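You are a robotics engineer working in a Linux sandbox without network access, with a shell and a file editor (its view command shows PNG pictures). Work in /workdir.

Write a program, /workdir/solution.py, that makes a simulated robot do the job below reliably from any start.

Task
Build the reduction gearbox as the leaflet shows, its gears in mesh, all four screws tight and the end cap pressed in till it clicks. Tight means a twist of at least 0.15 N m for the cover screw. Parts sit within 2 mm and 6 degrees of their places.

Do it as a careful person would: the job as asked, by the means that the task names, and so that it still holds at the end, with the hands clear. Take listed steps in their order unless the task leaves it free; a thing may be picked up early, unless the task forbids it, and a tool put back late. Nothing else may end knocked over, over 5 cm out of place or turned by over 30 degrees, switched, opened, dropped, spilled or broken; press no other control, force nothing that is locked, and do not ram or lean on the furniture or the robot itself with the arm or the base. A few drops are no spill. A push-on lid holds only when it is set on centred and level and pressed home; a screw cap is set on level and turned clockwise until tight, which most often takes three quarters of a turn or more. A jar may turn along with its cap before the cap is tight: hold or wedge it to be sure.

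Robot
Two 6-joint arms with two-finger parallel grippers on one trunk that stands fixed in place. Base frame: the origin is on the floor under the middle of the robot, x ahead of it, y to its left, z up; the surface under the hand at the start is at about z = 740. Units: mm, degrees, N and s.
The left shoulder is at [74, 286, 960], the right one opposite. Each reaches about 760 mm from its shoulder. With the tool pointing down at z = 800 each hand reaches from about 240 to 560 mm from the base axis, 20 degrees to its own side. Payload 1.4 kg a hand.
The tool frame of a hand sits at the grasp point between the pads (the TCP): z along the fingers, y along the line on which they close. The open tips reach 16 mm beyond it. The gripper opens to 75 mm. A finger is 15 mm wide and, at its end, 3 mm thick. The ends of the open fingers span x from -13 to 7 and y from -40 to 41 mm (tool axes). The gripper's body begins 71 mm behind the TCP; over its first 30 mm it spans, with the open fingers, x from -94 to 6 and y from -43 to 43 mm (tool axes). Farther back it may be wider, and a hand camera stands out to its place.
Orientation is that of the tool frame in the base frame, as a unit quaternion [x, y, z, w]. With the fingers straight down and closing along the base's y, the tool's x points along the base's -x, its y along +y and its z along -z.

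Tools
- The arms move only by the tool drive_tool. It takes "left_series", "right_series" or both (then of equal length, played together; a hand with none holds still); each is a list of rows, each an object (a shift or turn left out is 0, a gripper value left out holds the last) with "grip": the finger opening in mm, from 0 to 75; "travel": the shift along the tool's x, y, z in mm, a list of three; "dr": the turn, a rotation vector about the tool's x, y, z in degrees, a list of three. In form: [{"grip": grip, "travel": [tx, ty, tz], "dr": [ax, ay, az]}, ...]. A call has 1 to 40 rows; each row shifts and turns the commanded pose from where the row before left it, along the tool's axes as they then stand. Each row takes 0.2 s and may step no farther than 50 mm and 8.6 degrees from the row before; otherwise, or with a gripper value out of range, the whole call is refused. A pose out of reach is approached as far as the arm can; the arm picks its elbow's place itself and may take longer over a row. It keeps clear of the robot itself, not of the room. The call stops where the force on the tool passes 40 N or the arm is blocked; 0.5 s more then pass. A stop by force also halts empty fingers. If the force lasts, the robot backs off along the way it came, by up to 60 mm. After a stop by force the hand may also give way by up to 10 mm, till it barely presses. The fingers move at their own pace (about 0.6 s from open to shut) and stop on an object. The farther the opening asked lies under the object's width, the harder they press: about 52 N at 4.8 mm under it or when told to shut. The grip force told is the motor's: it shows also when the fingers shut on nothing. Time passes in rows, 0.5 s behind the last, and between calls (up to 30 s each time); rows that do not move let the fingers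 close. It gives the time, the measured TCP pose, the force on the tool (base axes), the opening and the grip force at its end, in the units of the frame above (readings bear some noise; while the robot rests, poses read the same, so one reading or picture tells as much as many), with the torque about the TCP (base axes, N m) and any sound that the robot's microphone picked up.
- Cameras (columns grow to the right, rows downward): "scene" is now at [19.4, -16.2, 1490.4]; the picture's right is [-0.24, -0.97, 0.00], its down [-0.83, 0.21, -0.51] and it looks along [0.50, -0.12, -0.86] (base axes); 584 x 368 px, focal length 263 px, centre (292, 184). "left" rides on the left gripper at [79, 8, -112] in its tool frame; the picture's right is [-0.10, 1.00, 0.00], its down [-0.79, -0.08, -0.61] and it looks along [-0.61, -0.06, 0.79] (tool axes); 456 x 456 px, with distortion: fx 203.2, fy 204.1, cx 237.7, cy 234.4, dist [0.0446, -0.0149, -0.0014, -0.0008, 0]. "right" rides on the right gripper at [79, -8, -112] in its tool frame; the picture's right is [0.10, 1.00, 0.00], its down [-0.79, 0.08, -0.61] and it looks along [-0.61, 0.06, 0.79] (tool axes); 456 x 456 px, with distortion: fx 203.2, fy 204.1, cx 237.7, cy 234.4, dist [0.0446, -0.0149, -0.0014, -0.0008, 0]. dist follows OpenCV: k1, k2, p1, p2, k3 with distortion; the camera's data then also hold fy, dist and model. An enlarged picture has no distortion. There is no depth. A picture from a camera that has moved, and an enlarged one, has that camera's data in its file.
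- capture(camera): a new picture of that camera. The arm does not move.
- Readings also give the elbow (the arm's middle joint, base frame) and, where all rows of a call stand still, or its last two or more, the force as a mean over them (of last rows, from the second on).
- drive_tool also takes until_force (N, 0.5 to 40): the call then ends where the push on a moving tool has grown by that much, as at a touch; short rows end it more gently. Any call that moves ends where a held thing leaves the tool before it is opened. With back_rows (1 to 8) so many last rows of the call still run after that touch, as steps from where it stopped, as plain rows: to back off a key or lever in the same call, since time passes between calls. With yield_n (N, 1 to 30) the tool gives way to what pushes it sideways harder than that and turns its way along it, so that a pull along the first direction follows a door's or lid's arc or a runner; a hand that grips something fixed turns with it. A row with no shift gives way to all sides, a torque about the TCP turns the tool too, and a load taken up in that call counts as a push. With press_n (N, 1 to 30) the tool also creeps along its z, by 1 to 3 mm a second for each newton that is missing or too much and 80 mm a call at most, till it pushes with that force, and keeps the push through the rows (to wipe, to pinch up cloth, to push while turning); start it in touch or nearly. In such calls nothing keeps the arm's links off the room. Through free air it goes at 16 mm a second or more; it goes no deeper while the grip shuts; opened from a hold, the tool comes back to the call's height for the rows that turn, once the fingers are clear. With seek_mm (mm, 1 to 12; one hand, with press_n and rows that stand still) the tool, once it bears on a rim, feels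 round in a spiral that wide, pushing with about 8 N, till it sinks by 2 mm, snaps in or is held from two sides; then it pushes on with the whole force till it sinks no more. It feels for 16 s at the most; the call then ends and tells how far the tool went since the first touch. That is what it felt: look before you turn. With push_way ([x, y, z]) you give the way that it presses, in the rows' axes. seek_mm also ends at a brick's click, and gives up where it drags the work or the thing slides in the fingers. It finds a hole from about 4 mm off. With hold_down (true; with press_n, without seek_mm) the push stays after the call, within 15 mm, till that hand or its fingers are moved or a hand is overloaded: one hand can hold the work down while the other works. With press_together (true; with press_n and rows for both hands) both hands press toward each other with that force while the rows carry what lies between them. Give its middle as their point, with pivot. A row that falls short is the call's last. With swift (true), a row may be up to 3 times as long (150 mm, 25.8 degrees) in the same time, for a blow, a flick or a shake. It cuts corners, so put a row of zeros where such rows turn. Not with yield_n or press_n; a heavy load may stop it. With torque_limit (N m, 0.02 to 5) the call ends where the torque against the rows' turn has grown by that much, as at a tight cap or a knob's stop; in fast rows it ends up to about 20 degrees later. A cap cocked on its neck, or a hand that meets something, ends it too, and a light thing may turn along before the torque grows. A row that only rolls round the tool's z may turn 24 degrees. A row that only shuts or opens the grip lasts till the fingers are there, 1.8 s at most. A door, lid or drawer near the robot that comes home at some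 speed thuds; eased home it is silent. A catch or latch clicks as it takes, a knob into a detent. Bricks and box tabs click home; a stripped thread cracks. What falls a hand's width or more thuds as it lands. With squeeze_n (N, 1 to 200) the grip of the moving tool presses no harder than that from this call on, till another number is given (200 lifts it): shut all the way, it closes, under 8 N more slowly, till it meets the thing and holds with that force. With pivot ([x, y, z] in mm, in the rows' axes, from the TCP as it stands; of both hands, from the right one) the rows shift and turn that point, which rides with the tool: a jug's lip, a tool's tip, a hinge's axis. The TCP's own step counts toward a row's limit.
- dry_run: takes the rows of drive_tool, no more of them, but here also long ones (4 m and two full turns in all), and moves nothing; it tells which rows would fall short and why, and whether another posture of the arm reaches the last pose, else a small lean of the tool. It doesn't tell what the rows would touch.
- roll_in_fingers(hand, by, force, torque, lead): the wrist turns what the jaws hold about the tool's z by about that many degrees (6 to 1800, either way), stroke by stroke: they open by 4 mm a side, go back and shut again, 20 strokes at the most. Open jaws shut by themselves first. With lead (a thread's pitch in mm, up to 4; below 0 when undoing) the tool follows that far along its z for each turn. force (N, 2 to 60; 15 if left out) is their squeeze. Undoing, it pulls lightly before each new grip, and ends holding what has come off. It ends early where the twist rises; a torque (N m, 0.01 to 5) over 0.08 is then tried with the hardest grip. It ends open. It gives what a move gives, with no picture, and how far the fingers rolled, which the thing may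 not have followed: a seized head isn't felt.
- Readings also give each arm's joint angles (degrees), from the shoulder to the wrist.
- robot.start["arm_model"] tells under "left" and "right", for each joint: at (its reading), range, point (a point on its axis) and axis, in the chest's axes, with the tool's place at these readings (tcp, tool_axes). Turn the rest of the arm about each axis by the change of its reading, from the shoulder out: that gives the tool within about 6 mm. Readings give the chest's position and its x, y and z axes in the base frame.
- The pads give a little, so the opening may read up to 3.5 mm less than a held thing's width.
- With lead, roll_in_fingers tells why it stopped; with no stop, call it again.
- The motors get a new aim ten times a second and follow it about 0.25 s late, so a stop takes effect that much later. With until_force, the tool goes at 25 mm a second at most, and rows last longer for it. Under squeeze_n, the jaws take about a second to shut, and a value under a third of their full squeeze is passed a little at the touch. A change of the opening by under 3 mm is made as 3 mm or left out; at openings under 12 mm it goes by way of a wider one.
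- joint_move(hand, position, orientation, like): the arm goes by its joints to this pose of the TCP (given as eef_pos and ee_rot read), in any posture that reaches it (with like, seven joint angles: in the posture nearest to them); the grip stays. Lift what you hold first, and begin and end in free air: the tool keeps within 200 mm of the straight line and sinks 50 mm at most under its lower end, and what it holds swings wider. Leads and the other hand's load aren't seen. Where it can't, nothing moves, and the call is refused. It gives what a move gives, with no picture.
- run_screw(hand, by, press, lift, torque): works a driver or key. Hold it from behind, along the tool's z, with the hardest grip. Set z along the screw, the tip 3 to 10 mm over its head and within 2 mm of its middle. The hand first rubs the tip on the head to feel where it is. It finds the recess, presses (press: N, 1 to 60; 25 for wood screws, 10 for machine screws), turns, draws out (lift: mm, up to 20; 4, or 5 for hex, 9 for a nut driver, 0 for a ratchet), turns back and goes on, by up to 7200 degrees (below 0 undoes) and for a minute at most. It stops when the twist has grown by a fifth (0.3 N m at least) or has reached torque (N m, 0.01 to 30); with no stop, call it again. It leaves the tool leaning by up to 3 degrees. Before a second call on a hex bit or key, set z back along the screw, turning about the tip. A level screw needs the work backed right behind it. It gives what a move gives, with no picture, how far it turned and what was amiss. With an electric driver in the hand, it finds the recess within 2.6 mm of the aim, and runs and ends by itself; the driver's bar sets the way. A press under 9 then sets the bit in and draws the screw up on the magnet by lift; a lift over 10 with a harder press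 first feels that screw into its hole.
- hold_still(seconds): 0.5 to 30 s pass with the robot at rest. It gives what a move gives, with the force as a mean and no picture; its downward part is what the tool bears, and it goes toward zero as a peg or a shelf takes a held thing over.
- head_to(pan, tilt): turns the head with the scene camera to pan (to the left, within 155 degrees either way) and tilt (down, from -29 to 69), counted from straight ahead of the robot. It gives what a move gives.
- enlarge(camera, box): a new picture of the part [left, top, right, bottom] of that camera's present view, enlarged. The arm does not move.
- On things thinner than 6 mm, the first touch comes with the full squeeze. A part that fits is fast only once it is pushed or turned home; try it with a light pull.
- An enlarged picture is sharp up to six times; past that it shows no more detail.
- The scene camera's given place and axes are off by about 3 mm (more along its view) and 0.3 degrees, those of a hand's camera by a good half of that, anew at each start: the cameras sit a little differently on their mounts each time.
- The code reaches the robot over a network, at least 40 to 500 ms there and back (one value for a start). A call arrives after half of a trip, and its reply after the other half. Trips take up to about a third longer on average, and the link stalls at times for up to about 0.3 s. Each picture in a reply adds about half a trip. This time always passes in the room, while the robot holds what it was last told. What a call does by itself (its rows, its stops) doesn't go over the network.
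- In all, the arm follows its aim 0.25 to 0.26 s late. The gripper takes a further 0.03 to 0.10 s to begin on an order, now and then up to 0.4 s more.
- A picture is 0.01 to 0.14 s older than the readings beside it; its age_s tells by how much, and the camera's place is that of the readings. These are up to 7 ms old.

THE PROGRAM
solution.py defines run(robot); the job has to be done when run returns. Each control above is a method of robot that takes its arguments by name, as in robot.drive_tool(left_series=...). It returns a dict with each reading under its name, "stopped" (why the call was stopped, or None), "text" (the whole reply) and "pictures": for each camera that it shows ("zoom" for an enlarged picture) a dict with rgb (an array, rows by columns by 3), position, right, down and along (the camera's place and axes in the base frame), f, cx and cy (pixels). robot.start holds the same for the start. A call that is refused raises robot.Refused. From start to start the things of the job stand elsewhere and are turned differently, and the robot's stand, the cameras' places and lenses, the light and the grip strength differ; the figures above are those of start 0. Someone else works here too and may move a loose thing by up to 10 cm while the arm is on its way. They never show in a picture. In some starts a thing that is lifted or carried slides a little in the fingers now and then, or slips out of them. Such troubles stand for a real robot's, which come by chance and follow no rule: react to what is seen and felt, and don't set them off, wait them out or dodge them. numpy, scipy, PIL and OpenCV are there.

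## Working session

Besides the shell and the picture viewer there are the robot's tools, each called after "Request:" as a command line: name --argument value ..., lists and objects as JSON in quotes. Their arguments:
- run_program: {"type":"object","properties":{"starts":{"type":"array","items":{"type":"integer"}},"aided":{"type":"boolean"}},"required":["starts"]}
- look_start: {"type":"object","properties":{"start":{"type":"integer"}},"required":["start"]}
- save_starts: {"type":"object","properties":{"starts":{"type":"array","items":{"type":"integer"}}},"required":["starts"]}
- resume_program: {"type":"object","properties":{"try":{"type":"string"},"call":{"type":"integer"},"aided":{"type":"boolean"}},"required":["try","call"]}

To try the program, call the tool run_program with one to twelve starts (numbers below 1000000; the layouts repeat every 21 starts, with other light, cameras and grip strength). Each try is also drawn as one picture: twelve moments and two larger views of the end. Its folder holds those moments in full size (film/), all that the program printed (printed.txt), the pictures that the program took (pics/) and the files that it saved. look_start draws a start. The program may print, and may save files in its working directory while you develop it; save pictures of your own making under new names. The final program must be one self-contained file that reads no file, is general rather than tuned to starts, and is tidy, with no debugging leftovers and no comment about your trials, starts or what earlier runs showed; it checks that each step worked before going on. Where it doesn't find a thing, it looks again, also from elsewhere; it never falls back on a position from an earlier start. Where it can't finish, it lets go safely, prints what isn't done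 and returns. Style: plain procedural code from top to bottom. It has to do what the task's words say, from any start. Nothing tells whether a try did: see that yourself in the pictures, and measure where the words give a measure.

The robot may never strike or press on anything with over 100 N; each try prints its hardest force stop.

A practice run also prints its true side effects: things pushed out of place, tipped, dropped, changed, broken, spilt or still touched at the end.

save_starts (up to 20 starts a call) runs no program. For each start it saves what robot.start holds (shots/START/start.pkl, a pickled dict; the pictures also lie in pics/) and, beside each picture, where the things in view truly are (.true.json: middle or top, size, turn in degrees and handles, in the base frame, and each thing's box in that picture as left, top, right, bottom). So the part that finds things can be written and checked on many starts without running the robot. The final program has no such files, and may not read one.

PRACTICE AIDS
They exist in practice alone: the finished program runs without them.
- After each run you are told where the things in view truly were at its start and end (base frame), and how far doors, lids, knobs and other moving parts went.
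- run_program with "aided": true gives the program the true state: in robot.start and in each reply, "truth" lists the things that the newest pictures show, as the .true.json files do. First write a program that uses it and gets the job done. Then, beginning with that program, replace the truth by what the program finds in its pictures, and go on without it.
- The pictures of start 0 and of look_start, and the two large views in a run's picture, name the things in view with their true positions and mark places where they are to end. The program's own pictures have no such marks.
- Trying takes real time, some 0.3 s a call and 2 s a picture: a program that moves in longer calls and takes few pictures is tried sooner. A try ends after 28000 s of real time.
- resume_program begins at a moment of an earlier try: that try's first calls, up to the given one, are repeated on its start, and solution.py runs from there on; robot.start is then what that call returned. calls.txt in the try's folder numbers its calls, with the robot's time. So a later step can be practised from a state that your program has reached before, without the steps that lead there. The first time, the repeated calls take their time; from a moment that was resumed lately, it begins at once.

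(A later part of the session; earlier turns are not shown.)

View /workdir/runs/052_start172/film.png

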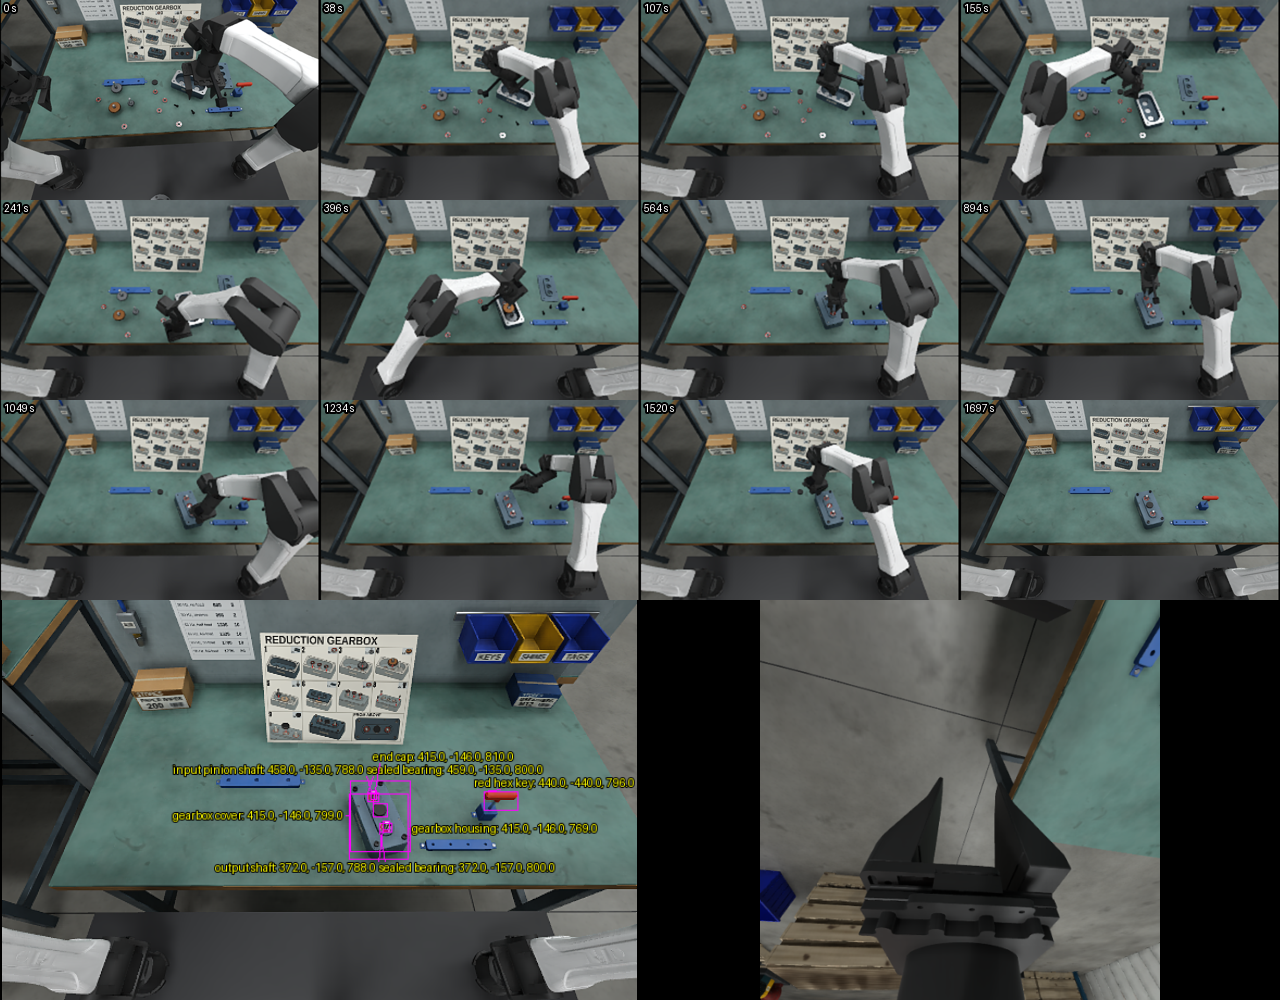

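```bash
cd /workdir && cat lg.py; awk -F'[][ ]' '$2>=345 && $2<=500' runs/052_start172/log.txt | cut -c1-175 | grep -v "look r gearbox\|look l gearbox"
```

```text
"python lg.py 031_63 [from_step]: the notable lines of a log"
import sys,re
for r in [a for a in sys.argv[1:] if '_' in a]:
    first=([int(a) for a in sys.argv[1:] if '_' not in a]+[0])[0];step=0;out=[];strokes=0
    print('#####',r)
    for l in open('runs/%s/log.txt'%r.replace('_','_start')):
        l=l.rstrip();m=re.search(r'STEP (\d+)',l)
        if m: step=int(m[1])
        if step<first: continue
        if 'stroke [' in l: strokes+=1;continue
        if 'torque grew' in l: out[-1]+=' |%d:T'%strokes;strokes=0;continue
        q=re.search(r'look . \w+ q (\S+)',l)
        p=re.search(r' plan .* cost (\S+) (\w+)',l)
        if m: out.append(re.sub(r'==== ','',l))
        elif q and (float(q[1])<.55 or 'None' in l) or p and (float(p[1])>2.5 or p[2]!='final') or re.search('TROUBLE|STOP|WIGGLE|BLOCKED|SLIDE|RAKE|SNATCH|REPLAN|SCAN|scanned|HEARD|END|Traceback|Error|SET DOWN',l) or 'SURVEY' in l and '-s' in sys.argv:
            out.append('  '+re.sub(r"\s+"," ",re.sub(r" < \[.*",lambda m:' <'+','.join(w for w in re.findall(r'\w+',m[0]) if w not in('require','persist','run','install')),l))[:170])
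    s=''
    for o in out: s+=(' ' if o[0]=='[' and s and s.split('\n')[-1][:1]=='[' else '\n')+o
    print(s.strip())
[347 551s]    look r bearing q 0.99 [-1.   0.1 -3.2  2.9  3.3 -0. ]
[347 551s]   INSPECT bearing [-44.91   0.77  63.13] lean 4.5
[354 567s]    strain [-0. -0. -2.  0.  0.  0.] at [ 377.9 -164.9  830.5] aim-here [ -0.2  -0.6 -11.1] -0.2 F [1.0, 1.4, 0.7] open 18.5
[355 569s]    strain [-0. -0. -7.  0.  0.  0.] at [ 377.3 -165.8  819.4] aim-here [0.4 0.3 0.1] -0.2 F [2.0, 1.7, 7.1] open 18.5
[360 573s]    look r bearing q 0.96 [-0.9 -0.9 -2.2  0.7 -0.1  0. ]
[360 573s]   INSPECT bearing [-45.36   0.35  54.8 ] lean 0.7
[360 573s] ==== STEP 9 bearing
[360 573s]  plan bearing [295. 151. 740.] lean 0 right cost 0.40 final w 28 gap 6 tilts 20 20 0.2s
[360 573s]  PICK bearing right
[362 580s]    look r bearing q 0.99 [3.1 3.9 6.6 0.5 0.2 0. ]
[364 581s]    look r bearing q 0.99 [-0.7  0.5  0.1  0.3  0.1 -0. ]
[366 582s]    look r bearing q 0.98 [ 0.  -0.4 -0.1  0.1  0.2  0. ]
[368 584s]    look r bearing q 0.98 [-0.   0.5  0.1  0.1  0.  -0. ]
[370 586s]   picked 26.5 58.0 [-1.1 -0.  -1.2  0.1 -0.1  0.1]
[372 590s]    look r bearing q 0.88 [ 0.3  0.4 -0.5  0.6 -0.4 -0. ]
[376 596s]   aligned 40 [-0.04 -0.62 40.99] lean 0.4
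[383 609s]   aligned 16 [-0.14  0.71 15.2 ] lean 0.1
[384 613s]   sink 9 ok [ 1.44 -0.03  9.72] lean 0.1 [-1.2, -0.1, 0.3]
[384 613s]   let go 26.5
[388 616s]    look r bearing q 1.00 [-1.8 -0.1 -8.3 -2.5  5.8 -0. ]
[388 616s]   INSPECT bearing [-0.33  0.18 57.75] lean 6.5
[395 634s]    strain [-0. -0. -2.  0.  0.  0.] at [ 410.3 -150.9  829.8] aim-here [ 0.5  0.  -9. ] -0.0 F [0.4, 0.9, 1.3] open 0.0
[396 635s]    strain [-0. -0. -7.  0.  0.  0.] at [ 408.9 -151.7  823.4] aim-here [ 2.2  0.7 -2.6] -0.0 F [2.7, 2.3, 10.9] open 0.0
[397 637s]    strain [ -0.  -0. -12.   0.   0.   0.] at [ 409.2 -152.2  822.4] aim-here [ 1.9  1.2 -1.6] 0.1 F [-1.4, -0.8, 13.9] open 0.0
[402 641s]    look r bearing q 1.00 [-1.9 -0.1 -0.3 -2.1  5.9 -0. ]
[402 641s]   INSPECT bearing [-0.26  0.01 56.66] lean 6.3
[402 641s] TROUBLE the bearing isn't home < ['require', 'install', 'f', 'persist', 'run', 'run']
[409 649s]  SURVEY 12s yaw 14.5 bea[ 421 -154]L6 hou[ 423 -154] bea[454 295] cap[546 -10] scr[ 410 -340]L77 scr[ 446 -388]L76 scr[ 326 -386]L77 scr[ 430 -559]L77
[416 679s]    strain [-0. -0. -2.  0.  0.  0.] at [ 409.2 -156.1  828.5] aim-here [ 0.   0.9 -8.2] -0.2 F [-2.6, -0.9, 0.0] open 0.0
[417 681s]    strain [-0. -0. -7.  0.  0.  0.] at [ 411.  -156.2  823.3] aim-here [ 0.5  1.3 -3. ] 0.0 F [5.2, 1.0, 10.8] open 0.0
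[418 682s]    strain [ -0.  -0. -12.   0.   0.   0.] at [ 411.1 -155.6  822.3] aim-here [ 0.4  0.8 -1.9] -0.1 F [-1.5, -0.7, 14.7] open 0.0
[423 687s]    look r bearing q 0.99 [-2.2 -0.7 -0.   3.   5.7  0. ]
[423 687s]   INSPECT bearing [-0.22  0.01 56.99] lean 6.4
[423 687s] TROUBLE the bearing isn't home < ['require', 'install', 'f', 'persist', 'run', 'run']
[430 695s]  SURVEY 12s yaw 14.4 bea[ 421 -154]L6 hou[ 423 -154] bea[454 295] cap[546 -10] scr[ 446 -388]L76 scr[ 410 -340]L77 scr[ 326 -386]L77 scr[ 430 -559]L77
[437 726s]    strain [-0. -0. -2.  0.  0.  0.] at [ 408.3 -155.3  830.2] aim-here [ 0.8  0.8 -9.5] -0.2 F [-0.4, -0.4, 0.5] open 0.0
[438 727s]    strain [-0. -0. -7.  0.  0.  0.] at [ 409.1 -154.7  823.2] aim-here [ 2.8  0.5 -2.5] 0.1 F [-0.3, -1.0, 9.0] open 0.0
[439 729s]    strain [ -0.  -0. -12.   0.   0.   0.] at [ 409.9 -154.9  822.4] aim-here [ 2.   0.7 -1.7] 0.2 F [-1.7, -1.0, 15.5] open 0.0
[444 733s]    look r bearing q 0.98 [-2.3  0.  -0.4  2.2  5.5  0. ]
[444 733s]   INSPECT bearing [-0.45  0.05 56.56] lean 5.9
[444 733s] TROUBLE the bearing isn't home < ['require', 'install', 'f', 'persist', 'run', 'run']
[451 742s]  SURVEY 11s yaw 14.4 bea[ 421 -153]L6 hou[ 423 -154] bea[454 295] cap[546 -10] scr[ 410 -340]L77 scr[ 446 -388]L76 scr[ 326 -386]L77 scr[ 430 -559]L77
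[458 771s]    strain [-0. -0. -2.  0.  0.  0.] at [ 408.5 -153.3  828.9] aim-here [ 0.2  1.  -8.8] 0.2 F [-2.4, -0.6, 0.0] open 0.0
[459 773s]    strain [-0. -0. -7.  0.  0.  0.] at [ 408.9 -153.   823.2] aim-here [ 2.4  0.2 -3.1] 0.2 F [-2.2, -0.9, 6.9] open 0.0
[460 774s]    strain [ -0.  -0. -12.   0.   0.   0.] at [ 409.5 -154.2  822.4] aim-here [ 1.8  1.4 -2.3] 0.2 F [0.4, 0.2, 13.8] open 0.0
[465 779s]    look r bearing q 0.99 [-2.5 -0.7 -0.7  3.1  5.6  0. ]
[465 779s]   INSPECT bearing [-0.16 -0.14 56.27] lean 6.4
[465 779s] TROUBLE the bearing isn't home < ['require', 'install', 'f', 'persist', 'run', 'run']
[472 787s]  SURVEY 10s yaw 14.4 bea[ 421 -154]L6 hou[ 423 -154] bea[454 295] cap[546 -10] scr[ 446 -388]L76 scr[ 410 -340]L76 scr[ 326 -386]L77 scr[ 430 -559]L77
[479 815s]    strain [-0. -0. -2.  0.  0.  0.] at [ 410.1 -155.   829.2] aim-here [ 0.3  1.  -8.6] -0.2 F [0.5, -0.1, 0.3] open 0.0
[480 817s]    strain [-0. -0. -7.  0.  0.  0.] at [ 409.6 -155.2  820.5] aim-here [3.4 1.4 0.2] -0.2 F [1.2, 0.4, 1.4] open 0.0
[481 818s]    strain [ -0.  -0. -12.   0.   0.   0.] at [ 409.7 -156.3  819.6] aim-here [3.3 2.5 1. ] -0.0 F [-2.1, -0.7, 7.7] open 0.0
[486 823s]    look r bearing q 0.92 [-0.7 -0.6 -2.7  0.1 -0.1 -0. ]
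[486 823s]   INSPECT bearing [ 0.07 -0.03 54.25] lean 0.1
[486 823s] ==== STEP 10 bearing
[486 823s]  plan bearing [454. 295. 740.] lean 0 left cost 1.82 final w 28 gap 6 tilts 35 35 0.2s
[486 823s]  PICK bearing left
[489 836s]    look l bearing q 1.00 [-0.3  2.6 -5.4  0.6  0.6 -0. ]
[491 838s]    look l bearing q 0.98 [ 0.4 -1.5 -0.1  0.2  0.3 -0. ]
[493 840s]   picked 26.5 57.8 [ 0.7  0.   1.7 -0.  -0.1  0. ]
[495 845s]    look l bearing q 0.96 [-0.2 -0.1  0.2 -0.   0.1 -0. ]
[497 845s]   aligned 48 [ 0.82 -1.77 45.67] lean 0.4
```

```bash
cd /workdir && awk -F'[][ ]' '$2>=335 && $2<=470' runs/052_start169/log.txt | cut -c1-175 | grep -v "look r gearbox\|look l gearbox"
```

```text
[336 679s]    strain [-0. -0. -2.  0.  0.  0.] at [376.8 113.9 827.7] aim-here [-0.4  0.3 -7.8] 0.3 F [0.2, 1.0, 0.6] open 18.4
[337 681s]    strain [-0. -0. -7.  0.  0.  0.] at [376.7 113.4 819.4] aim-here [-0.3  0.8  0.6] 0.3 F [0.7, -0.3, 1.6] open 18.4
[342 686s]    look l bearing q 0.97 [-1.2  0.2 -2.2  0.5 -0.3  0. ]
[342 686s]   INSPECT bearing [-45.23   0.38  54.76] lean 0.6
[342 686s] ==== STEP 9 bearing
[342 686s]  plan bearing [514. 471. 740.] lean 0 left cost 0.23 final w 28 gap 6 tilts 10 10 0.2s
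[342 686s]  PICK bearing left
[344 694s]    look l bearing q 1.00 [0.4 1.  0.9 0.1 0.  0. ]
[346 696s]    look l bearing q 1.00 [-0.8  0.7 -2.3  0.1  0.1 -0. ]
[348 700s]   picked 26.8 52.7 [-0.3  0.  -0.5  0.2  0.   0. ]
[350 704s]    look l bearing q 0.92 [ 0.4  0.1  0.   0.1 -0.3  0. ]
[354 712s]   aligned 40 [-0.55 -0.78 41.05] lean 0.5
[361 730s]   aligned 16 [-0.22  0.54 15.42] lean 0.2
[362 734s]   sink 9 ok [-0.17 -0.03  9.02] lean 0.3 [0.7, 1.6, 1.3]
[362 734s]   let go 26.8
[366 738s]    look l bearing q 1.00 [-0.4  0.5 -6.9  3.   6.5  0. ]
[366 738s]   INSPECT bearing [-0.4   0.59 58.34] lean 7.7
[373 758s]    strain [-0. -0. -2.  0.  0.  0.] at [414.7 105.9 828.8] aim-here [ 0.3  0.2 -9.4] 0.2 F [0.9, -0.7, 0.7] open 0.0
[374 761s]    strain [-0. -0. -7.  0.  0.  0.] at [414.7 106.  822.4] aim-here [ 0.4 -0.7 -3. ] 0.2 F [-0.4, 0.0, 10.6] open 0.0
[375 762s]    strain [ -0.  -0. -12.   0.   0.   0.] at [414.6 105.8 821.3] aim-here [ 0.5 -0.5 -1.9] 0.3 F [-1.9, 0.5, 16.9] open 0.0
[380 768s]    look l bearing q 0.99 [-0.8  1.8 -0.3  2.9  4.8 -0. ]
[380 768s]   INSPECT bearing [-0.26  0.22 56.66] lean 5.6
[380 768s] TROUBLE the bearing isn't home < ['require', 'install', 'f', 'persist', 'run', 'run']
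[387 778s]  SURVEY 11s yaw -23.4 bea[417  96]L6 hou[419  96] bea[715 404] cap[535 -54] scr[ 345 -225] scr[ 345 -181] scr[ 287 -217]L76 scr[313 -59]L77
[394 813s]    strain [-0. -0. -2.  0.  0.  0.] at [409.2 103.  827.3] aim-here [-0.   0.6 -8. ] -0.0 F [-0.1, 0.1, 0.5] open 0.0
[395 815s]    strain [-0. -0. -7.  0.  0.  0.] at [409.  103.2 822.1] aim-here [ 2.3 -0.5 -2.8] -0.0 F [2.7, -2.5, 12.2] open 0.0
[396 817s]    strain [ -0.  -0. -12.   0.   0.   0.] at [409.6 103.2 821.4] aim-here [ 1.7 -0.5 -2.1] -0.1 F [2.0, -1.2, 17.5] open 0.0
[401 822s]    look l bearing q 0.98 [-1.1  0.5 -0.5  5.   3.8 -0. ]
[401 822s]   INSPECT bearing [-0.31  0.55 56.47] lean 6.3
[401 822s] TROUBLE the bearing isn't home < ['require', 'install', 'f', 'persist', 'run', 'run']
[408 832s]  SURVEY 12s yaw -23.4 bea[418  96]L6 hou[419  96] bea[715 404] cap[535 -54] scr[ 345 -225] scr[ 287 -217]L76 scr[ 345 -181] scr[313 -59]L78
[415 870s]    strain [-0. -0. -2.  0.  0.  0.] at [409.3 102.7 828.1] aim-here [ 0.3  0.1 -7.7] -0.2 F [-1.5, 1.5, -0.2] open 0.0
[416 871s]    strain [-0. -0. -7.  0.  0.  0.] at [409.9 103.4 822.4] aim-here [ 1.1 -1.3 -1.9] -0.3 F [3.7, -1.2, 9.9] open 0.0
[417 873s]    strain [ -0.  -0. -12.   0.   0.   0.] at [409.8 103.3 821.7] aim-here [ 1.2 -1.2 -1.3] 0.0 F [-0.8, 2.3, 12.9] open 0.0
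[422 879s]    look l bearing q 0.99 [-2.1 -1.5 -0.5  4.8  3.8  0. ]
[422 879s]   INSPECT bearing [-0.21  0.32 56.46] lean 6.2
[422 879s] TROUBLE the bearing isn't home < ['require', 'install', 'f', 'persist', 'run', 'run']
[429 889s]  SURVEY 11s yaw -23.4 bea[417  95]L6 hou[419  96] bea[715 404] cap[536 -54] scr[ 345 -225] scr[ 287 -217]L76 scr[ 345 -181] scr[313 -59]L79
[436 925s]    strain [-0. -0. -2.  0.  0.  0.] at [407.6 100.7 829.2] aim-here [ 0.1 -0.4 -8.4] -0.2 F [0.0, 1.0, 0.9] open 0.0
[437 927s]    strain [-0. -0. -7.  0.  0.  0.] at [407.8 101.5 822.8] aim-here [ 2.2 -0.9 -2. ] -0.2 F [2.8, -2.2, 9.6] open 0.0
[438 929s]    strain [ -0.  -0. -12.   0.   0.   0.] at [408.5 102.1 822. ] aim-here [ 1.6 -1.5 -1.2] -0.2 F [-2.4, 0.2, 12.7] open 0.0
[443 934s]    look l bearing q 0.98 [-1.3  0.8 -1.5  5.1  4.   0. ]
[443 934s]   INSPECT bearing [-0.33 -0.16 55.52] lean 6.5
[443 934s] TROUBLE the bearing isn't home < ['require', 'install', 'f', 'persist', 'run', 'run']
[450 944s]  SURVEY 9s yaw -23.4 bea[418  96]L7 hou[419  96] bea[715 404] cap[535 -54] scr[ 345 -225] scr[ 287 -217]L76 scr[ 345 -181] scr[313 -59]L78
[457 978s]    strain [-0. -0. -2.  0.  0.  0.] at [410.7 103.6 826.8] aim-here [ 0.1 -0.3 -6.1] 0.1 F [-1.3, 0.5, 0.2] open 0.0
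[458 980s]    strain [-0. -0. -7.  0.  0.  0.] at [409.7 104.1 820. ] aim-here [ 2.7 -1.2  0.8] 0.1 F [-2.6, 1.2, 3.1] open 0.0
[459 982s]    strain [ -0.  -0. -12.   0.   0.   0.] at [409.4 104.7 818.6] aim-here [ 3.  -1.8  2.2] 0.1 F [0.5, -0.8, 12.8] open 0.0
[464 987s]    look l bearing q 0.93 [-0.8  0.5 -2.4  0.4 -0.  -0. ]
[464 987s]   INSPECT bearing [-0.18  0.3  54.65] lean 0.4
[464 987s] ==== STEP 10 bearing
[464 987s]  plan bearing [715. 404. 740.] lean 0 left cost inf final w 28 gap 6 tilts 0 0 0.2s
[464 987s]  RAKE plan [715. 404. 740.] cost 9.57 left [-58. -16.   0.] tilt 42
[464 987s]  RAKE bearing
[466 997s]    look l bearing q 1.00 [ 0.7 -1.5 -0.2  0.3 -0.1  0. ]
[468 999s]    look l bearing q 0.99 [ 0.1  0.3  0.3  0.  -0.1 -0. ]
[470 1001s]    look l bearing q 0.99 [-0.1 -0.5 -0.1 -0.  -0.1  0. ]
```

```bash
cd /workdir && awk -F'[][ ]' '$2>=176 && $2<=372' runs/052_start176/log.txt | cut -c1-190 | grep -v "look r gearbox\|look l gearbox" | sed -E "s/ < \[.*//; s/ +/ /g"
```

```text
[176 301s] aligned 16 [ 0.73 0.12 17.27] lean 0.4
[177 304s] sink 7 ok [-0.36 -0.5 7.92] lean 0.1 [0.6, 0.9, -2.5]
[178 305s] sink 3 ok [ 0.95 -0.02 3.63] lean 0.3 [0.2, 0.3, -2.4]
[179 306s] sink -1 ok [ 1.71 -0.03 0.08] lean 0.2 [-0.9, 1.4, -0.3]
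[179 306s] let go 16.0
[183 309s] look l cluster q 0.85 [-0.2 -0.1 -1.7 -0.2 0.8 -0. ]
[183 309s] INSPECT cluster [-1.91 -0.08 6.9 ] lean 0.2
[183 309s] ==== STEP 6 pinion
[183 309s] plan pinion [463. 209. 766.] lean 108 left cost 6.42 stage [381. -33. 757.] lean 90 w 11.6 gap 6 tilts 6 24 8.1s
[183 309s] PICK pinion left
[185 323s] look l pinion q 0.70 [ -6.9 -3.8 64.1 -177. 0.5 -28.7]
[185 323s] REPLAN
[185 323s] plan pinion [527. 207. 754.] lean 91 left cost 3.66 final w 11.6 gap 6 tilts 41 -48 6.5s
[185 323s] PICK pinion left
[187 336s] look l pinion q 0.78 [-1.3 -0.3 2.5 -0.4 -1.1 0. ]
[189 342s] look l pinion q 0.79 [ 0.5 -1. 0.4 -0. -0.2 -0. ]
[191 346s] picked 10.5 51.3 [ 1. -0. -0.3 -0. -0.1 -0. ]
[193 352s] look l pinion q 0.00 None
[194 352s] look l pinion q 0.42 None
[194 352s] TROUBLE the part doesn't sit in the fingers as it should
[194 352s] SET DOWN [396. -88. 758.] lean 91
[196 360s] look l pinion q 0.00 None
[197 360s] look l pinion q 0.45 None
[197 360s] TROUBLE the part doesn't sit in the fingers as it should
[199 367s] let go 10.5
[208 377s] SURVEY 10s yaw 141.4 hou[431 34] cov[ 568 -254] bea[598 46] bea[649 418] bea[482 229] cap[ 514 -114] scr[ 391 -223] scr[ 440 -105]L77 scr[ 324 -268]L78 scr[ 493 -401]L79 pin[36
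[208 377s] plan pinion [396. -88. 758.] lean 91 left cost 3.50 final w 11.6 gap 6 tilts 43 -48 6.3s
[208 377s] PICK pinion left
[210 404s] look l pinion q 0.81 [-2.5 3.8 -5.5 -0. -0.6 -0. ]
[212 409s] look l pinion q 0.81 [ 0.9 2.1 0.5 0.2 -0.2 0. ]
[214 413s] picked 10.5 50.7 [-0.6 -0. -0.2 -0.1 0.2 -0. ]
[216 419s] look l pinion q 0.97 [-0.8 0.1 0.2 0. 0.7 0. ]
[220 423s] aligned 62 [-2.2 0.56 59.93] lean 0.5
[229 435s] aligned 16 [ 0.72 -0.48 17.06] lean 0.4
[230 438s] WIGGLE from [ 1. -2. 3.1]
[232 446s] sink 7 BLOCKED [ 5.32 1.54 17.96] lean 1.3 [5.5, -2.4, -3.3]
[233 446s] look l pinion q 0.49 None
[234 446s] look l pinion q 0.96 [-8.7 2.8 0.4 2.6 8.5 -0. ]
[243 457s] aligned 16 [ 0.46 0.72 18.45] lean 0.0
[244 460s] sink 7 ok [1.03 0.34 7.94] lean 0.5 [-0.6, -0.5, -2.1]
[245 462s] WIGGLE from [-0. -0.6 2.9]
[246 468s] sink 3 ok [0.74 0.56 2.16] lean 0.1 [5.8, -1.3, -0.9]
[247 470s] WIGGLE from [ 0.4 -0.6 2.8]
[249 478s] sink -1 BLOCKED [-1.27 -2.25 15.69] lean 0.2 [0.4, 0.1, -3.2]
[250 478s] look l pinion q 0.94 [-0.2 -0.4 0.2 -0.3 0.1 0. ]
[252 482s] SHORT [-20. 10. -12.] at [497. -2. 839.] 1
[254 487s] STOP stopped in row 2 (left hand): the force on the tool passed its limit at 40 N (the readings
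[254 487s] TROUBLE stopped in row 2 (left hand): the force on the tool passed its limit at 40 N (the readings are from after the stop); the commanded pose is now the measured one
[254 487s] SET DOWN [397. -84. 758.] lean 91
[256 494s] look l pinion q 0.86 [ 2.5 -0.2 -0.7 -0.2 -1.8 -0. ]
[258 498s] let go 10.5
[267 508s] SURVEY 9s yaw 142.1 hou[442 23] cov[ 568 -254] bea[598 46] bea[649 418] bea[482 229] cap[ 514 -114] pin[365 -65]L91 scr[ 391 -223] scr[ 440 -105]L77 scr[ 324 -268]L78 scr[ 493 
[267 508s] plan pinion [403. -80. 757.] lean 91 right cost 3.87 final w 11.6 gap 6 tilts 43 -48 6.3s
[267 508s] PICK pinion right
[269 534s] look r pinion q 0.85 [ 0.5 7.7 0.3 8.7 -0.8 0. ]
[271 539s] look r pinion q 0.78 [-0.2 0.3 0.7 0. 0.1 -0. ]
[273 541s] look r pinion q 0.81 [ 0.1 0.5 -0.4 0.1 -0.1 0. ]
[275 545s] picked 10.5 50.9 [ 0.9 -0. -0.1 -0.2 0.1 0. ]
[277 550s] look r pinion q 0.00 None
[278 550s] look r pinion q 0.48 None
[278 550s] TROUBLE the part doesn't sit in the fingers as it should
[278 550s] SET DOWN [395. -49. 758.] lean 91
[280 558s] look r pinion q 0.00 None
[281 558s] look r pinion q 0.44 None
[281 558s] TROUBLE the part doesn't sit in the fingers as it should
[283 565s] let go 10.5
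[292 574s] SURVEY 10s yaw 142.1 hou[442 23] cov[ 568 -254] bea[598 46] bea[649 418] bea[482 229] cap[ 514 -114] pin[364 -65]L106 scr[ 391 -223] scr[ 440 -105]L77 scr[ 324 -268]L78 scr[ 49
[292 574s] plan pinion [391. -38. 766.] lean 106 right cost 5.96 stage [ 410. -448. 740.] lean 0 w 11.6 gap 6 tilts 46 -60 10.2s
[292 574s] PICK pinion right
[294 602s] look r pinion q 0.44 [ -14.4 -0.3 57.7 -165.5 7. -53.9]
[294 602s] REPLAN
[294 602s] plan pinion [349. -79. 769.] lean 110 left cost 9.36 stage [454. 288. 757.] lean 90 w 35 gap 6 tilts 8 -12 9.1s
[294 602s] PICK pinion left
[297 629s] look l pinion q 0.75 [ -8.7 -8.1 55.2 -169.4 2.9 -29.8]
[297 629s] REPLAN
[297 629s] plan pinion [396. -51. 755.] lean 90 left cost 4.15 final w 11.6 gap 6 tilts 42 -48 8.3s
[297 629s] PICK pinion left
[299 648s] look l pinion q 0.83 [-5.2 -2.2 -0.8 0.4 -0.7 0. ]
[301 654s] look l pinion q 0.81 [-0.1 0. -0.9 -0.2 -0.1 -0. ]
[303 658s] picked 10.8 51.6 [ 0.3 0. 1.6 -0.3 0. 0.5]
[305 664s] look l pinion q 0.00 None
[306 664s] look l pinion q 0.46 None
[306 664s] TROUBLE the part doesn't sit in the fingers as it should
[306 664s] SET DOWN [395. -89. 757.] lean 90
[308 672s] look l pinion q 0.22 None
[309 672s] look l pinion q 0.89 [ 2.7 -0.9 -1.4 -0.6 -2.4 0. ]
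[311 680s] let go 10.8
[320 690s] SURVEY 11s yaw 142.1 hou[442 23] cov[ 568 -254] bea[598 46] bea[649 418] bea[482 229] cap[ 514 -114] pin[365 -71]L91 scr[ 391 -223] scr[ 440 -105]L77 scr[ 324 -268]L78 scr[ 493
[320 690s] plan pinion [402. -86. 757.] lean 91 left cost 5.38 final w 11.6 gap 6 tilts 43 -48 7.7s
[320 690s] PICK pinion left
[322 719s] look l pinion q 0.31 None
[324 725s] look l pinion q 0.78 [-3.6 3.9 28.9 12.3 -0.7 0.1]
[324 725s] REPLAN
[324 725s] plan pinion [374. -79. 757.] lean 90 left cost 5.49 final w 11.6 gap 6 tilts 42 -48 8.6s
[324 725s] PICK pinion left
[326 741s] look l pinion q 0.78 [-4.8 0.5 -0.2 0.1 0.3 0. ]
[328 747s] look l pinion q 0.75 [-0. 0. 0.7 -0.1 0. -0. ]
[330 751s] picked 10.5 50.7 [ 0.8 0. 0.6 -0. -0.2 0.2]
[332 757s] look l pinion q 0.34 None
[333 757s] look l pinion q 0.41 None
[333 757s] TROUBLE the part doesn't sit in the fingers as it should
[333 757s] SET DOWN [395. -89. 757.] lean 90
[335 766s] look l pinion q 0.12 None
[336 766s] look l pinion q 0.42 None
[336 766s] TROUBLE the part doesn't sit in the fingers as it should
[338 773s] let go 10.5
[347 784s] SURVEY 11s yaw 142.1 hou[442 23] cov[ 568 -254] bea[598 46] bea[649 418] bea[482 229] cap[ 514 -114] pin[364 -71]L90 scr[ 391 -223] scr[ 440 -105]L77 scr[ 324 -268]L78 scr[ 493
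[347 784s] plan pinion [401. -85. 757.] lean 90 right cost 5.49 stage [ 444. -510. 740.] lean 0 w 11.6 gap 6 tilts -33 57 7.3s
[347 784s] PICK pinion right
[349 814s] look r pinion q 0.74 [2.7 8.6 0.2 9.3 3.4 0.3]
[351 820s] look r pinion q 0.73 [-0.3 0. 2.1 0. -4.8 -0.1]
[353 823s] look r pinion q 0.67 [-2. 0. -1.8 0.1 1.5 0. ]
[355 825s] look r pinion q 0.68 [ 0.1 -0.1 0.1 -0.1 -0.1 0. ]
[357 829s] picked 10.8 51.0 [ 0.5 0. -1.5 0.2 0.4 -0.1]
[357 829s] SET DOWN [ 444. -510. 740.] lean 0
[359 838s] look r pinion q 0.64 [ 1.8 -0.1 1.6 -0.1 -0.6 0. ]
[361 841s] let go 10.8
[363 845s] plan pinion [ 444. -510. 740.] lean 0 right cost 0.44 final w 11.6 gap 6 tilts 20 20 0.3s
[363 845s] PICK pinion right
[365 849s] look r pinion q 0.86 [ 2.5 -1. -6.7 -0.4 0.4 0. ]
[367 851s] look r pinion q 0.81 [-1.2 0.4 0.6 -0. 0. -0. ]
[369 855s] picked 10.5 50.5 [ 0.4 -0. -0.3 -0.1 0.1 -0. ]
[371 860s] look r pinion q 0.72 [0.2 0.3 0.1 0.2 0.1 0. ]
```

```bash
cd /workdir && cat show.py; python show.py 052_176 193 194 216 277 305 309 332 359 c4 k0.7
```

```text
"python show.py RUNDIR n1 n2 ... : overlays the best fits of these calls' pictures -> v/a.png"
from dev import *
import os
def files(run):
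    ns=[int(l.split()[0]) for l in open(run+'/calls.txt') if 'enlarge' in l];fs=sorted(glob.glob(run+'/pics/*_zoom.png'),key=lambda f:int(os.path.basename(f).split('_')[0]))
    return dict(zip(ns[::-1],fs[::-1]))
def model(m):
    if isinstance(m,list): state['built']=m;return gearbox_shape()
    return m
def overlay(run,n,k=1,F=None):
    F=F if F is not None else pickle.load(open(run+'/fits.pkl','rb'))
    f=files(run)[n]
    rgb=cv2.imread(f)[:,:,::-1].astype('f4');mine=[x for x in F if x[0]==n];best={}
    for x in mine:
        key=x[1] if isinstance(x[1],str) else 'other'
        if key not in best or x[6]>=best[key][6]-.03: best[key]=x
    if not mine: im=cv2.resize((255*(rgb[:,:,::-1]/255)**.7).astype('u1'),None,fx=k,fy=k)
    else:
        x=mine[0];view=dict(rgb=rgb,pose=x[2],f=x[3],centre=x[4],free=np.ones(rgb.shape[:2],'f4'),floor=-np.inf)
        im=draw(view,[(model(b[1]),b[5]) for b in best.values()],k)
    cv2.putText(im,'%d '%n+' '.join('%s %.2f'%(key,b[6]) for key,b in best.items()),(4,14),0,.5,(255,255,255),1,cv2.LINE_AA)
    return im
if __name__=='__main__':
    ims=[];k=1;cols=4
    for a in sys.argv[1:]:
        if a[0]=='k': k=float(a[1:])
        elif a[0]=='c': cols=int(a[1:])
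        elif '_' in a: run=glob.glob('runs/'+a.replace('_','_start'))[0]
        elif '-' in a:
            lo,hi=map(int,a.split('-'));ims+=[overlay(run,n,k) for n in range(lo,hi+1) if n in files(run)]
        else: ims.append(overlay(run,int(a),k))
    mont(ims,'v/a.png',cols,1)
```

View /workdir/v/a.png

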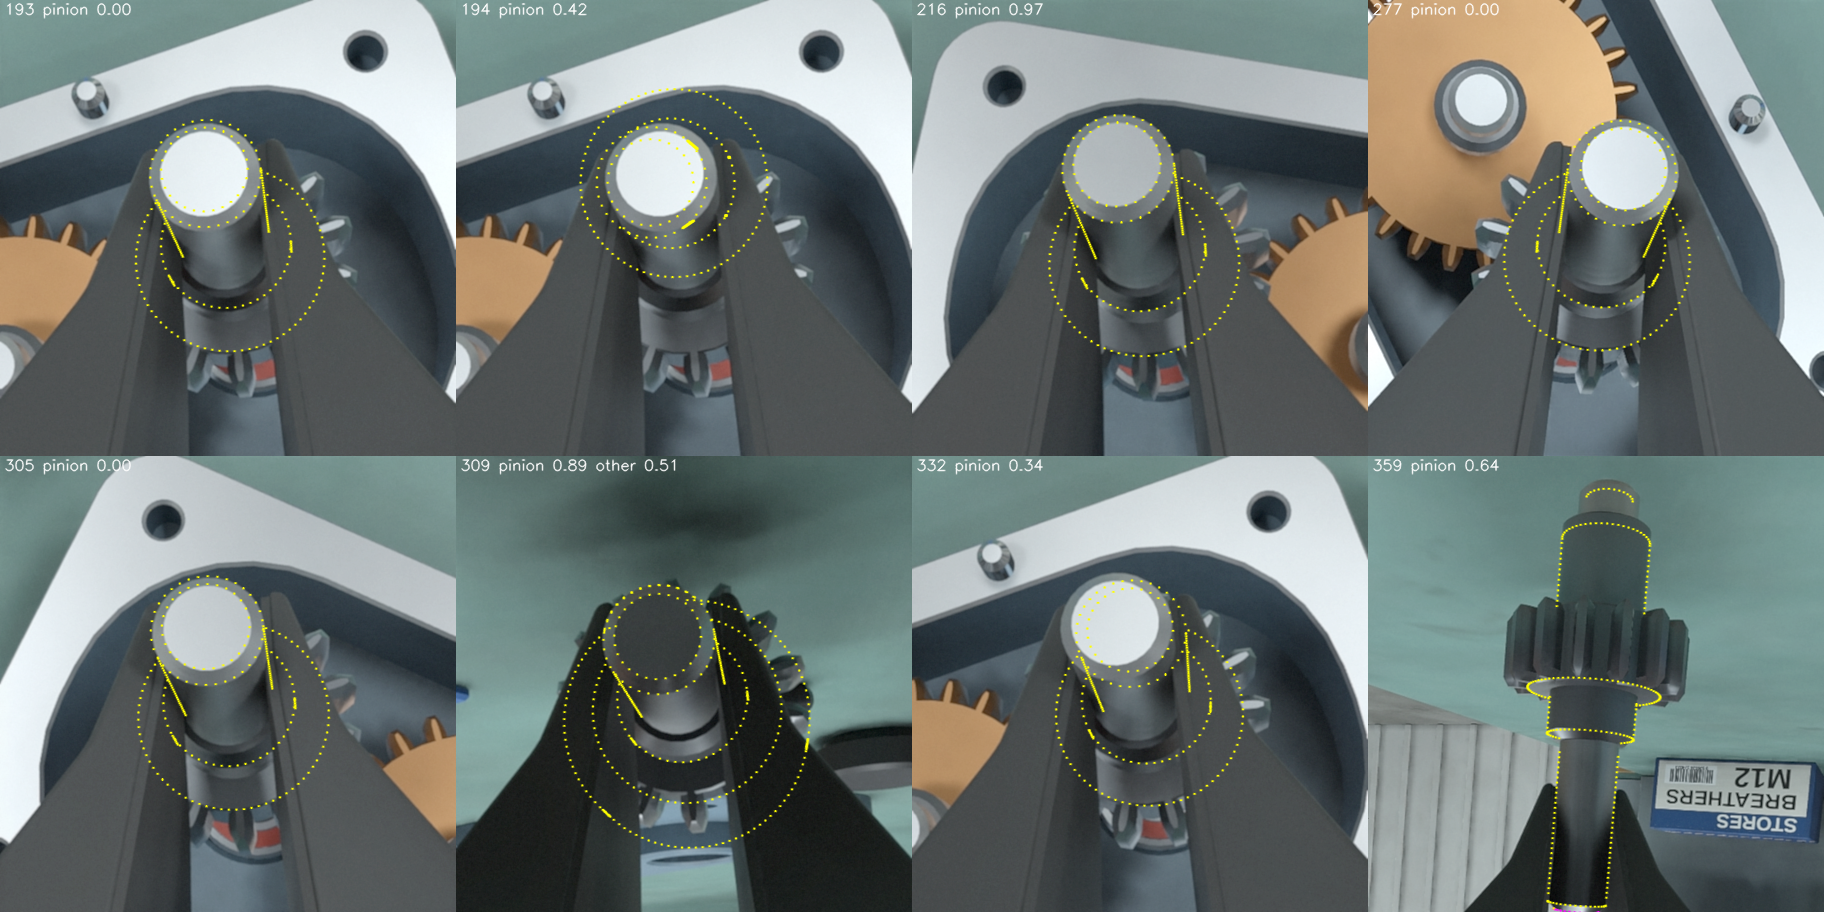

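```bash
cd /workdir && L(){ awk -F'[][ ]' -v a=$2 -v b=$3 '$2>=a && $2<=b' runs/052_start$1/log.txt | cut -c1-200 | sed -E "s/ < \[.*//; s/ +/ /g"; }; L 176 826 880; echo; echo ==== 179; L 179 415 452 | grep -v "look . gearbox"; echo ...; L 179 625 690
```

```text
[827 1777s] stroke [-0.1 -0.7 -0.9] z 816.5 11.5 0.06
[829 1781s] look l screw q 0.65 [ 0.4 0.4 -0.1 0. -0. -0. ]
[831 1786s] stroke [ 0.7 -1. -0.4] z 815.7 12.0 0.05
[833 1789s] look l screw q 0.67 [-0.2 -0.4 0. 0. 0. -0. ]
[834 1794s] STOP stopped in row 11 (left hand): the torque grew by the amount asked; the commanded pose is 
[834 1794s] stroke [ 0.3 -1.2 0.5] z 815.3 10.5 -0.29
[836 1797s] look l screw q 0.70 [ 0.6 0.3 0.1 0. 0. -0. ]
[838 1801s] STOP stopped in row 5 (left hand): the torque grew by the amount asked; the commanded pose is n
[838 1801s] stroke [-8.4 -0.6 2.2] z 815.3 10.5 0.05
[841 1805s] look l gearbox q 0.82 [-0.5 0.9 -0. 0.7 0.5 0.1]
[842 1805s] look l screw q 0.90 [ 6.1 -1.8 -6.4 -2.6 0.2 0. ]
[842 1805s] INSPECT screw [ 73.67 -34.8 34.53] lean 2.6
[842 1805s] TROUBLE the screw isn't home
[849 1814s] SURVEY 10s yaw 141.9 scr[405 97] hou[443 23] cap[ 514 -114] scr[ 324 -268]L78
[849 1814s] plan screw [404. 97. 775.] lean 3 left cost inf final w 13 gap 6 tilts -0 0 0.4s
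[849 1814s] TROUBLE the screw can't be grasped where it lies
[855 1814s] SURVEY 10s yaw 141.9 hou[443 23] cap[ 514 -114] scr[ 324 -268]L78
[855 1814s] SCAN gearbox screw
[857 1849s] look l gearbox q 0.90 [-1.1 -0.9 1.7 0.1 0.3 -0.1]
[858 1849s] look l screw q 0.93 [ -0.1 -0.7 -11.3 0.8 0.9 -0. ]
[858 1849s] INSPECT screw [ 79.95 -35.65 38.55] lean 1.2
[858 1849s] scanned ['[ 79.95 -35.65 38.55] lean 1.2']
[858 1849s] strokes left tilt 15 range 200
[860 1858s] look l gearbox q 0.80 [ 2.5 1.6 -0.1 0.8 0.4 0.4]
[861 1858s] look l screw q 0.89 [-1.6 0.6 2.5 -0.6 2.2 -0. ]
[861 1858s] INSPECT screw [ 78.39 -35.05 41.11] lean 3.1
[864 1865s] look l screw q 0.81 [-3.6 0.9 0.1 0. -0. -0. ]
[867 1870s] STOP stopped in row 4 (left hand): the torque grew by the amount asked; the commanded pose is n
[867 1870s] stroke [-7.6 -0.2 3. ] z 814.9 10.8 0.14
[869 1872s] look l screw q 0.76 [0.7 0.3 0. 0.1 0. 0. ]
[871 1876s] STOP stopped in row 5 (left hand): the torque grew by the amount asked; the commanded pose is n
[871 1876s] stroke [-8.7 -0.9 3.4] z 814.9 10.5 0.06
[874 1880s] look l gearbox q 0.86 [-0.6 0.7 0.6 0.9 0.6 0. ]
[875 1880s] look l screw q 0.90 [-1.2 -0.3 0.1 -0.8 1.9 -0. ]
[875 1880s] INSPECT screw [ 78.77 -35.31 40.98] lean 2.0
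[875 1880s] ==== STEP 14 screw
[875 1880s] plan screw [ 312. -271. 743.] lean 78 right cost 4.08 stage [ 380. -504. 743.] lean 78 w 13 gap 6 tilts 0 0 1.8s
[875 1880s] PICK screw right
[878 1896s] look r screw q 0.76 [ 2.3 -0.8 -3.7 0.2 0.6 1.7]
[880 1899s] look r screw q 0.64 [-0.6 0.5 -0.5 1.5 0.5 -1.6]

==== 179
[420 661s] aligned 16 [ 0.54 -1.29 16.02] lean 0.2
[421 665s] sink 9 ok [-0.22 -0.03 10.85] lean 0.1 [0.1, 1.1, 0.7]
[421 665s] let go 26.8
[425 667s] look r bearing q 0.28 None
[426 667s] look r bearing q 0.44 None
[426 667s] TROUBLE the bearing isn't seen in its seat
[433 676s] SURVEY 10s yaw 74.4 hou[402 -75] bea[ 324 -524] cap[ 595 -268] scr[ 364 -372] scr[ 391 -270]L78 scr[ 305 -403]L78 scr[ 623 -161]L80
[433 676s] SCAN gearbox bearing
[436 694s] look r bearing q 1.00 [-0.8 -0.7 -1.8 -6.2 11.6 -0. ]
[436 694s] INSPECT bearing [-0.83 -0.66 62.17] lean 13.2
[436 694s] scanned ['[-0.83 -0.66 62.17] lean 13.2']
[443 711s] strain [-0. -0. -2. 0. 0. 0.] at [405.6 -86.9 835.2] aim-here [ -0.9 0.9 -14.5] -0.1 F [-2.2, -1.3, 0.3] open 0.0
[444 713s] strain [-0. -0. -7. 0. 0. 0.] at [406.5 -86. 822.9] aim-here [-2.2 0.9 -2.2] -0.1 F [3.9, 1.7, 8.5] open 0.0
[445 715s] strain [ -0. -0. -12. 0. 0. 0.] at [406.1 -85.7 822.4] aim-here [-1.8 0.6 -1.7] -0.1 F [2.3, 1.9, 14.6] open 0.0
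[450 719s] look r bearing q 0.99 [ 0.3 0.1 1.8 6.7 -2.8 0. ]
[450 719s] INSPECT bearing [-0.05 0.32 58.77] lean 7.3
[450 719s] TROUBLE the bearing isn't home
...
[625 1046s] look r screw q 0.83 [-0.1 0.1 0.2 -0.1 -0. -0. ]
[627 1049s] picked 11.6 55.0 [-0.3 0. 0.1 -0.3 0.4 0. ]
[629 1052s] look r screw q 0.77 [-0.1 0.1 0.7 0.4 -0.8 0. ]
[630 1052s] look r gearbox q 0.97 [-1.2 -0.5 0.9 -0.1 0.1 -0.1]
[631 1052s] look r gearbox q 0.95 [-0.2 -0. 0.8 -0.2 0.1 -0. ]
[633 1059s] look r gearbox q 0.97 [-0.3 -0.5 1.1 -0.2 0.1 -0.1]
[633 1059s] aligned 34 [-0.78 1.25 33.49] lean 0.3
[634 1059s] look r gearbox q 0.98 [ 0. -0.1 0.9 -0.2 0.1 0. ]
[636 1067s] look r gearbox q 0.00 None
[636 1067s] TROUBLE the gearbox isn't seen where it was
[636 1067s] SET DOWN [ 438. -261. 740.] lean 0
[638 1072s] look r screw q 0.79 [-0. 0. -0. 0.2 -0. -0. ]
[640 1075s] let go 11.6
[649 1082s] SURVEY 11s yaw 74.5 hou[401 -75] cap[ 595 -268] scr[ 305 -403]L78 scr[ 623 -161]L80 scr[ 440 -261]L79
[649 1082s] plan screw [ 430. -255. 743.] lean 79 right cost 4.09 stage [359. 88. 744.] lean 79 w 13 gap 6 tilts 14 14 2.1s
[649 1082s] plan screw [ 612. -158. 743.] lean 80 right cost 4.98 stage [404. 142. 744.] lean 80 w 13 gap 6 tilts 34 34 2.0s
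[649 1082s] plan screw [ 297. -411. 743.] lean 78 right cost 4.23 stage [359. 88. 743.] lean 78 w 13 gap 6 tilts 15 15 1.9s
[649 1082s] PICK screw right
[651 1105s] look r screw q 0.38 [-7.1 -3.6 -4.8 -5.5 0.4 1.6]
[653 1107s] look r screw q 0.49 [-3.2 -1.3 -0.8 -8.3 2. 1.4]
[653 1107s] REPLAN
[653 1107s] plan screw [ 421. -256. 743.] lean 80 right cost 5.08 stage [375. 92. 744.] lean 80 w 13 gap 6 tilts -2 -2 2.1s
[653 1107s] PICK screw right
[655 1112s] look r screw q 0.33 None
[657 1114s] look r screw q 0.36 None
[658 1116s] TROUBLE the screw isn't where it was
[665 1121s] SURVEY 11s yaw 74.5 hou[401 -75] cap[ 595 -268] scr[ 305 -403]L78 scr[ 623 -161]L80
[665 1121s] SCAN gearbox screw
[667 1139s] look r gearbox q 0.93 [-1.4 -1.5 0.9 -0.6 -0.2 -0. ]
[668 1139s] look r screw q 0.16 None
[669 1139s] look r screw q 0.20 None
[669 1139s] TROUBLE the screw isn't seen in its seat
[670 1139s] look r gearbox q 0.94 [ 0.2 -0.2 1. -0.5 -0.3 0. ]
[671 1139s] look r screw q 0.54 None
[671 1139s] scanned []
[671 1139s] plan screw [ 611. -158. 744.] lean 80 right cost 4.98 stage [404. 142. 744.] lean 80 w 13 gap 6 tilts 34 34 2.1s
[671 1139s] plan screw [ 296. -411. 743.] lean 78 right cost 4.23 stage [361. 86. 743.] lean 78 w 13 gap 6 tilts 15 15 2.1s
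[671 1139s] PICK screw right
[673 1155s] look r screw q 0.83 [ 1.2 0.9 -2.9 -1.3 1. 1.6]
[675 1157s] look r screw q 0.82 [-0.7 -0. -1.1 0.6 1.2 0. ]
[677 1158s] look r screw q 0.81 [-0.1 0. 0.2 -0.2 -0.2 -0. ]
[679 1161s] picked 11.6 54.6 [-0. 0. 0.7 -0.1 0.2 0.2]
[679 1161s] SET DOWN [361. 86. 743.] lean 78
[681 1166s] look r screw q 0.76 [-0.8 -0. 0.4 -0.2 0.6 0. ]
[683 1169s] let go 11.6
[685 1172s] plan screw [361. 86. 743.] lean 78 left cost 1.78 final w 13 gap 6 tilts -36 42 0.5s
[685 1172s] PICK screw left
[688 1185s] look l screw q 0.88 [ 2.3 5.4 -5.6 0.7 -0.6 -0. ]
[690 1187s] look l screw q 0.82 [-0.4 -0.1 -1. -0. -0.1 -0. ]
```

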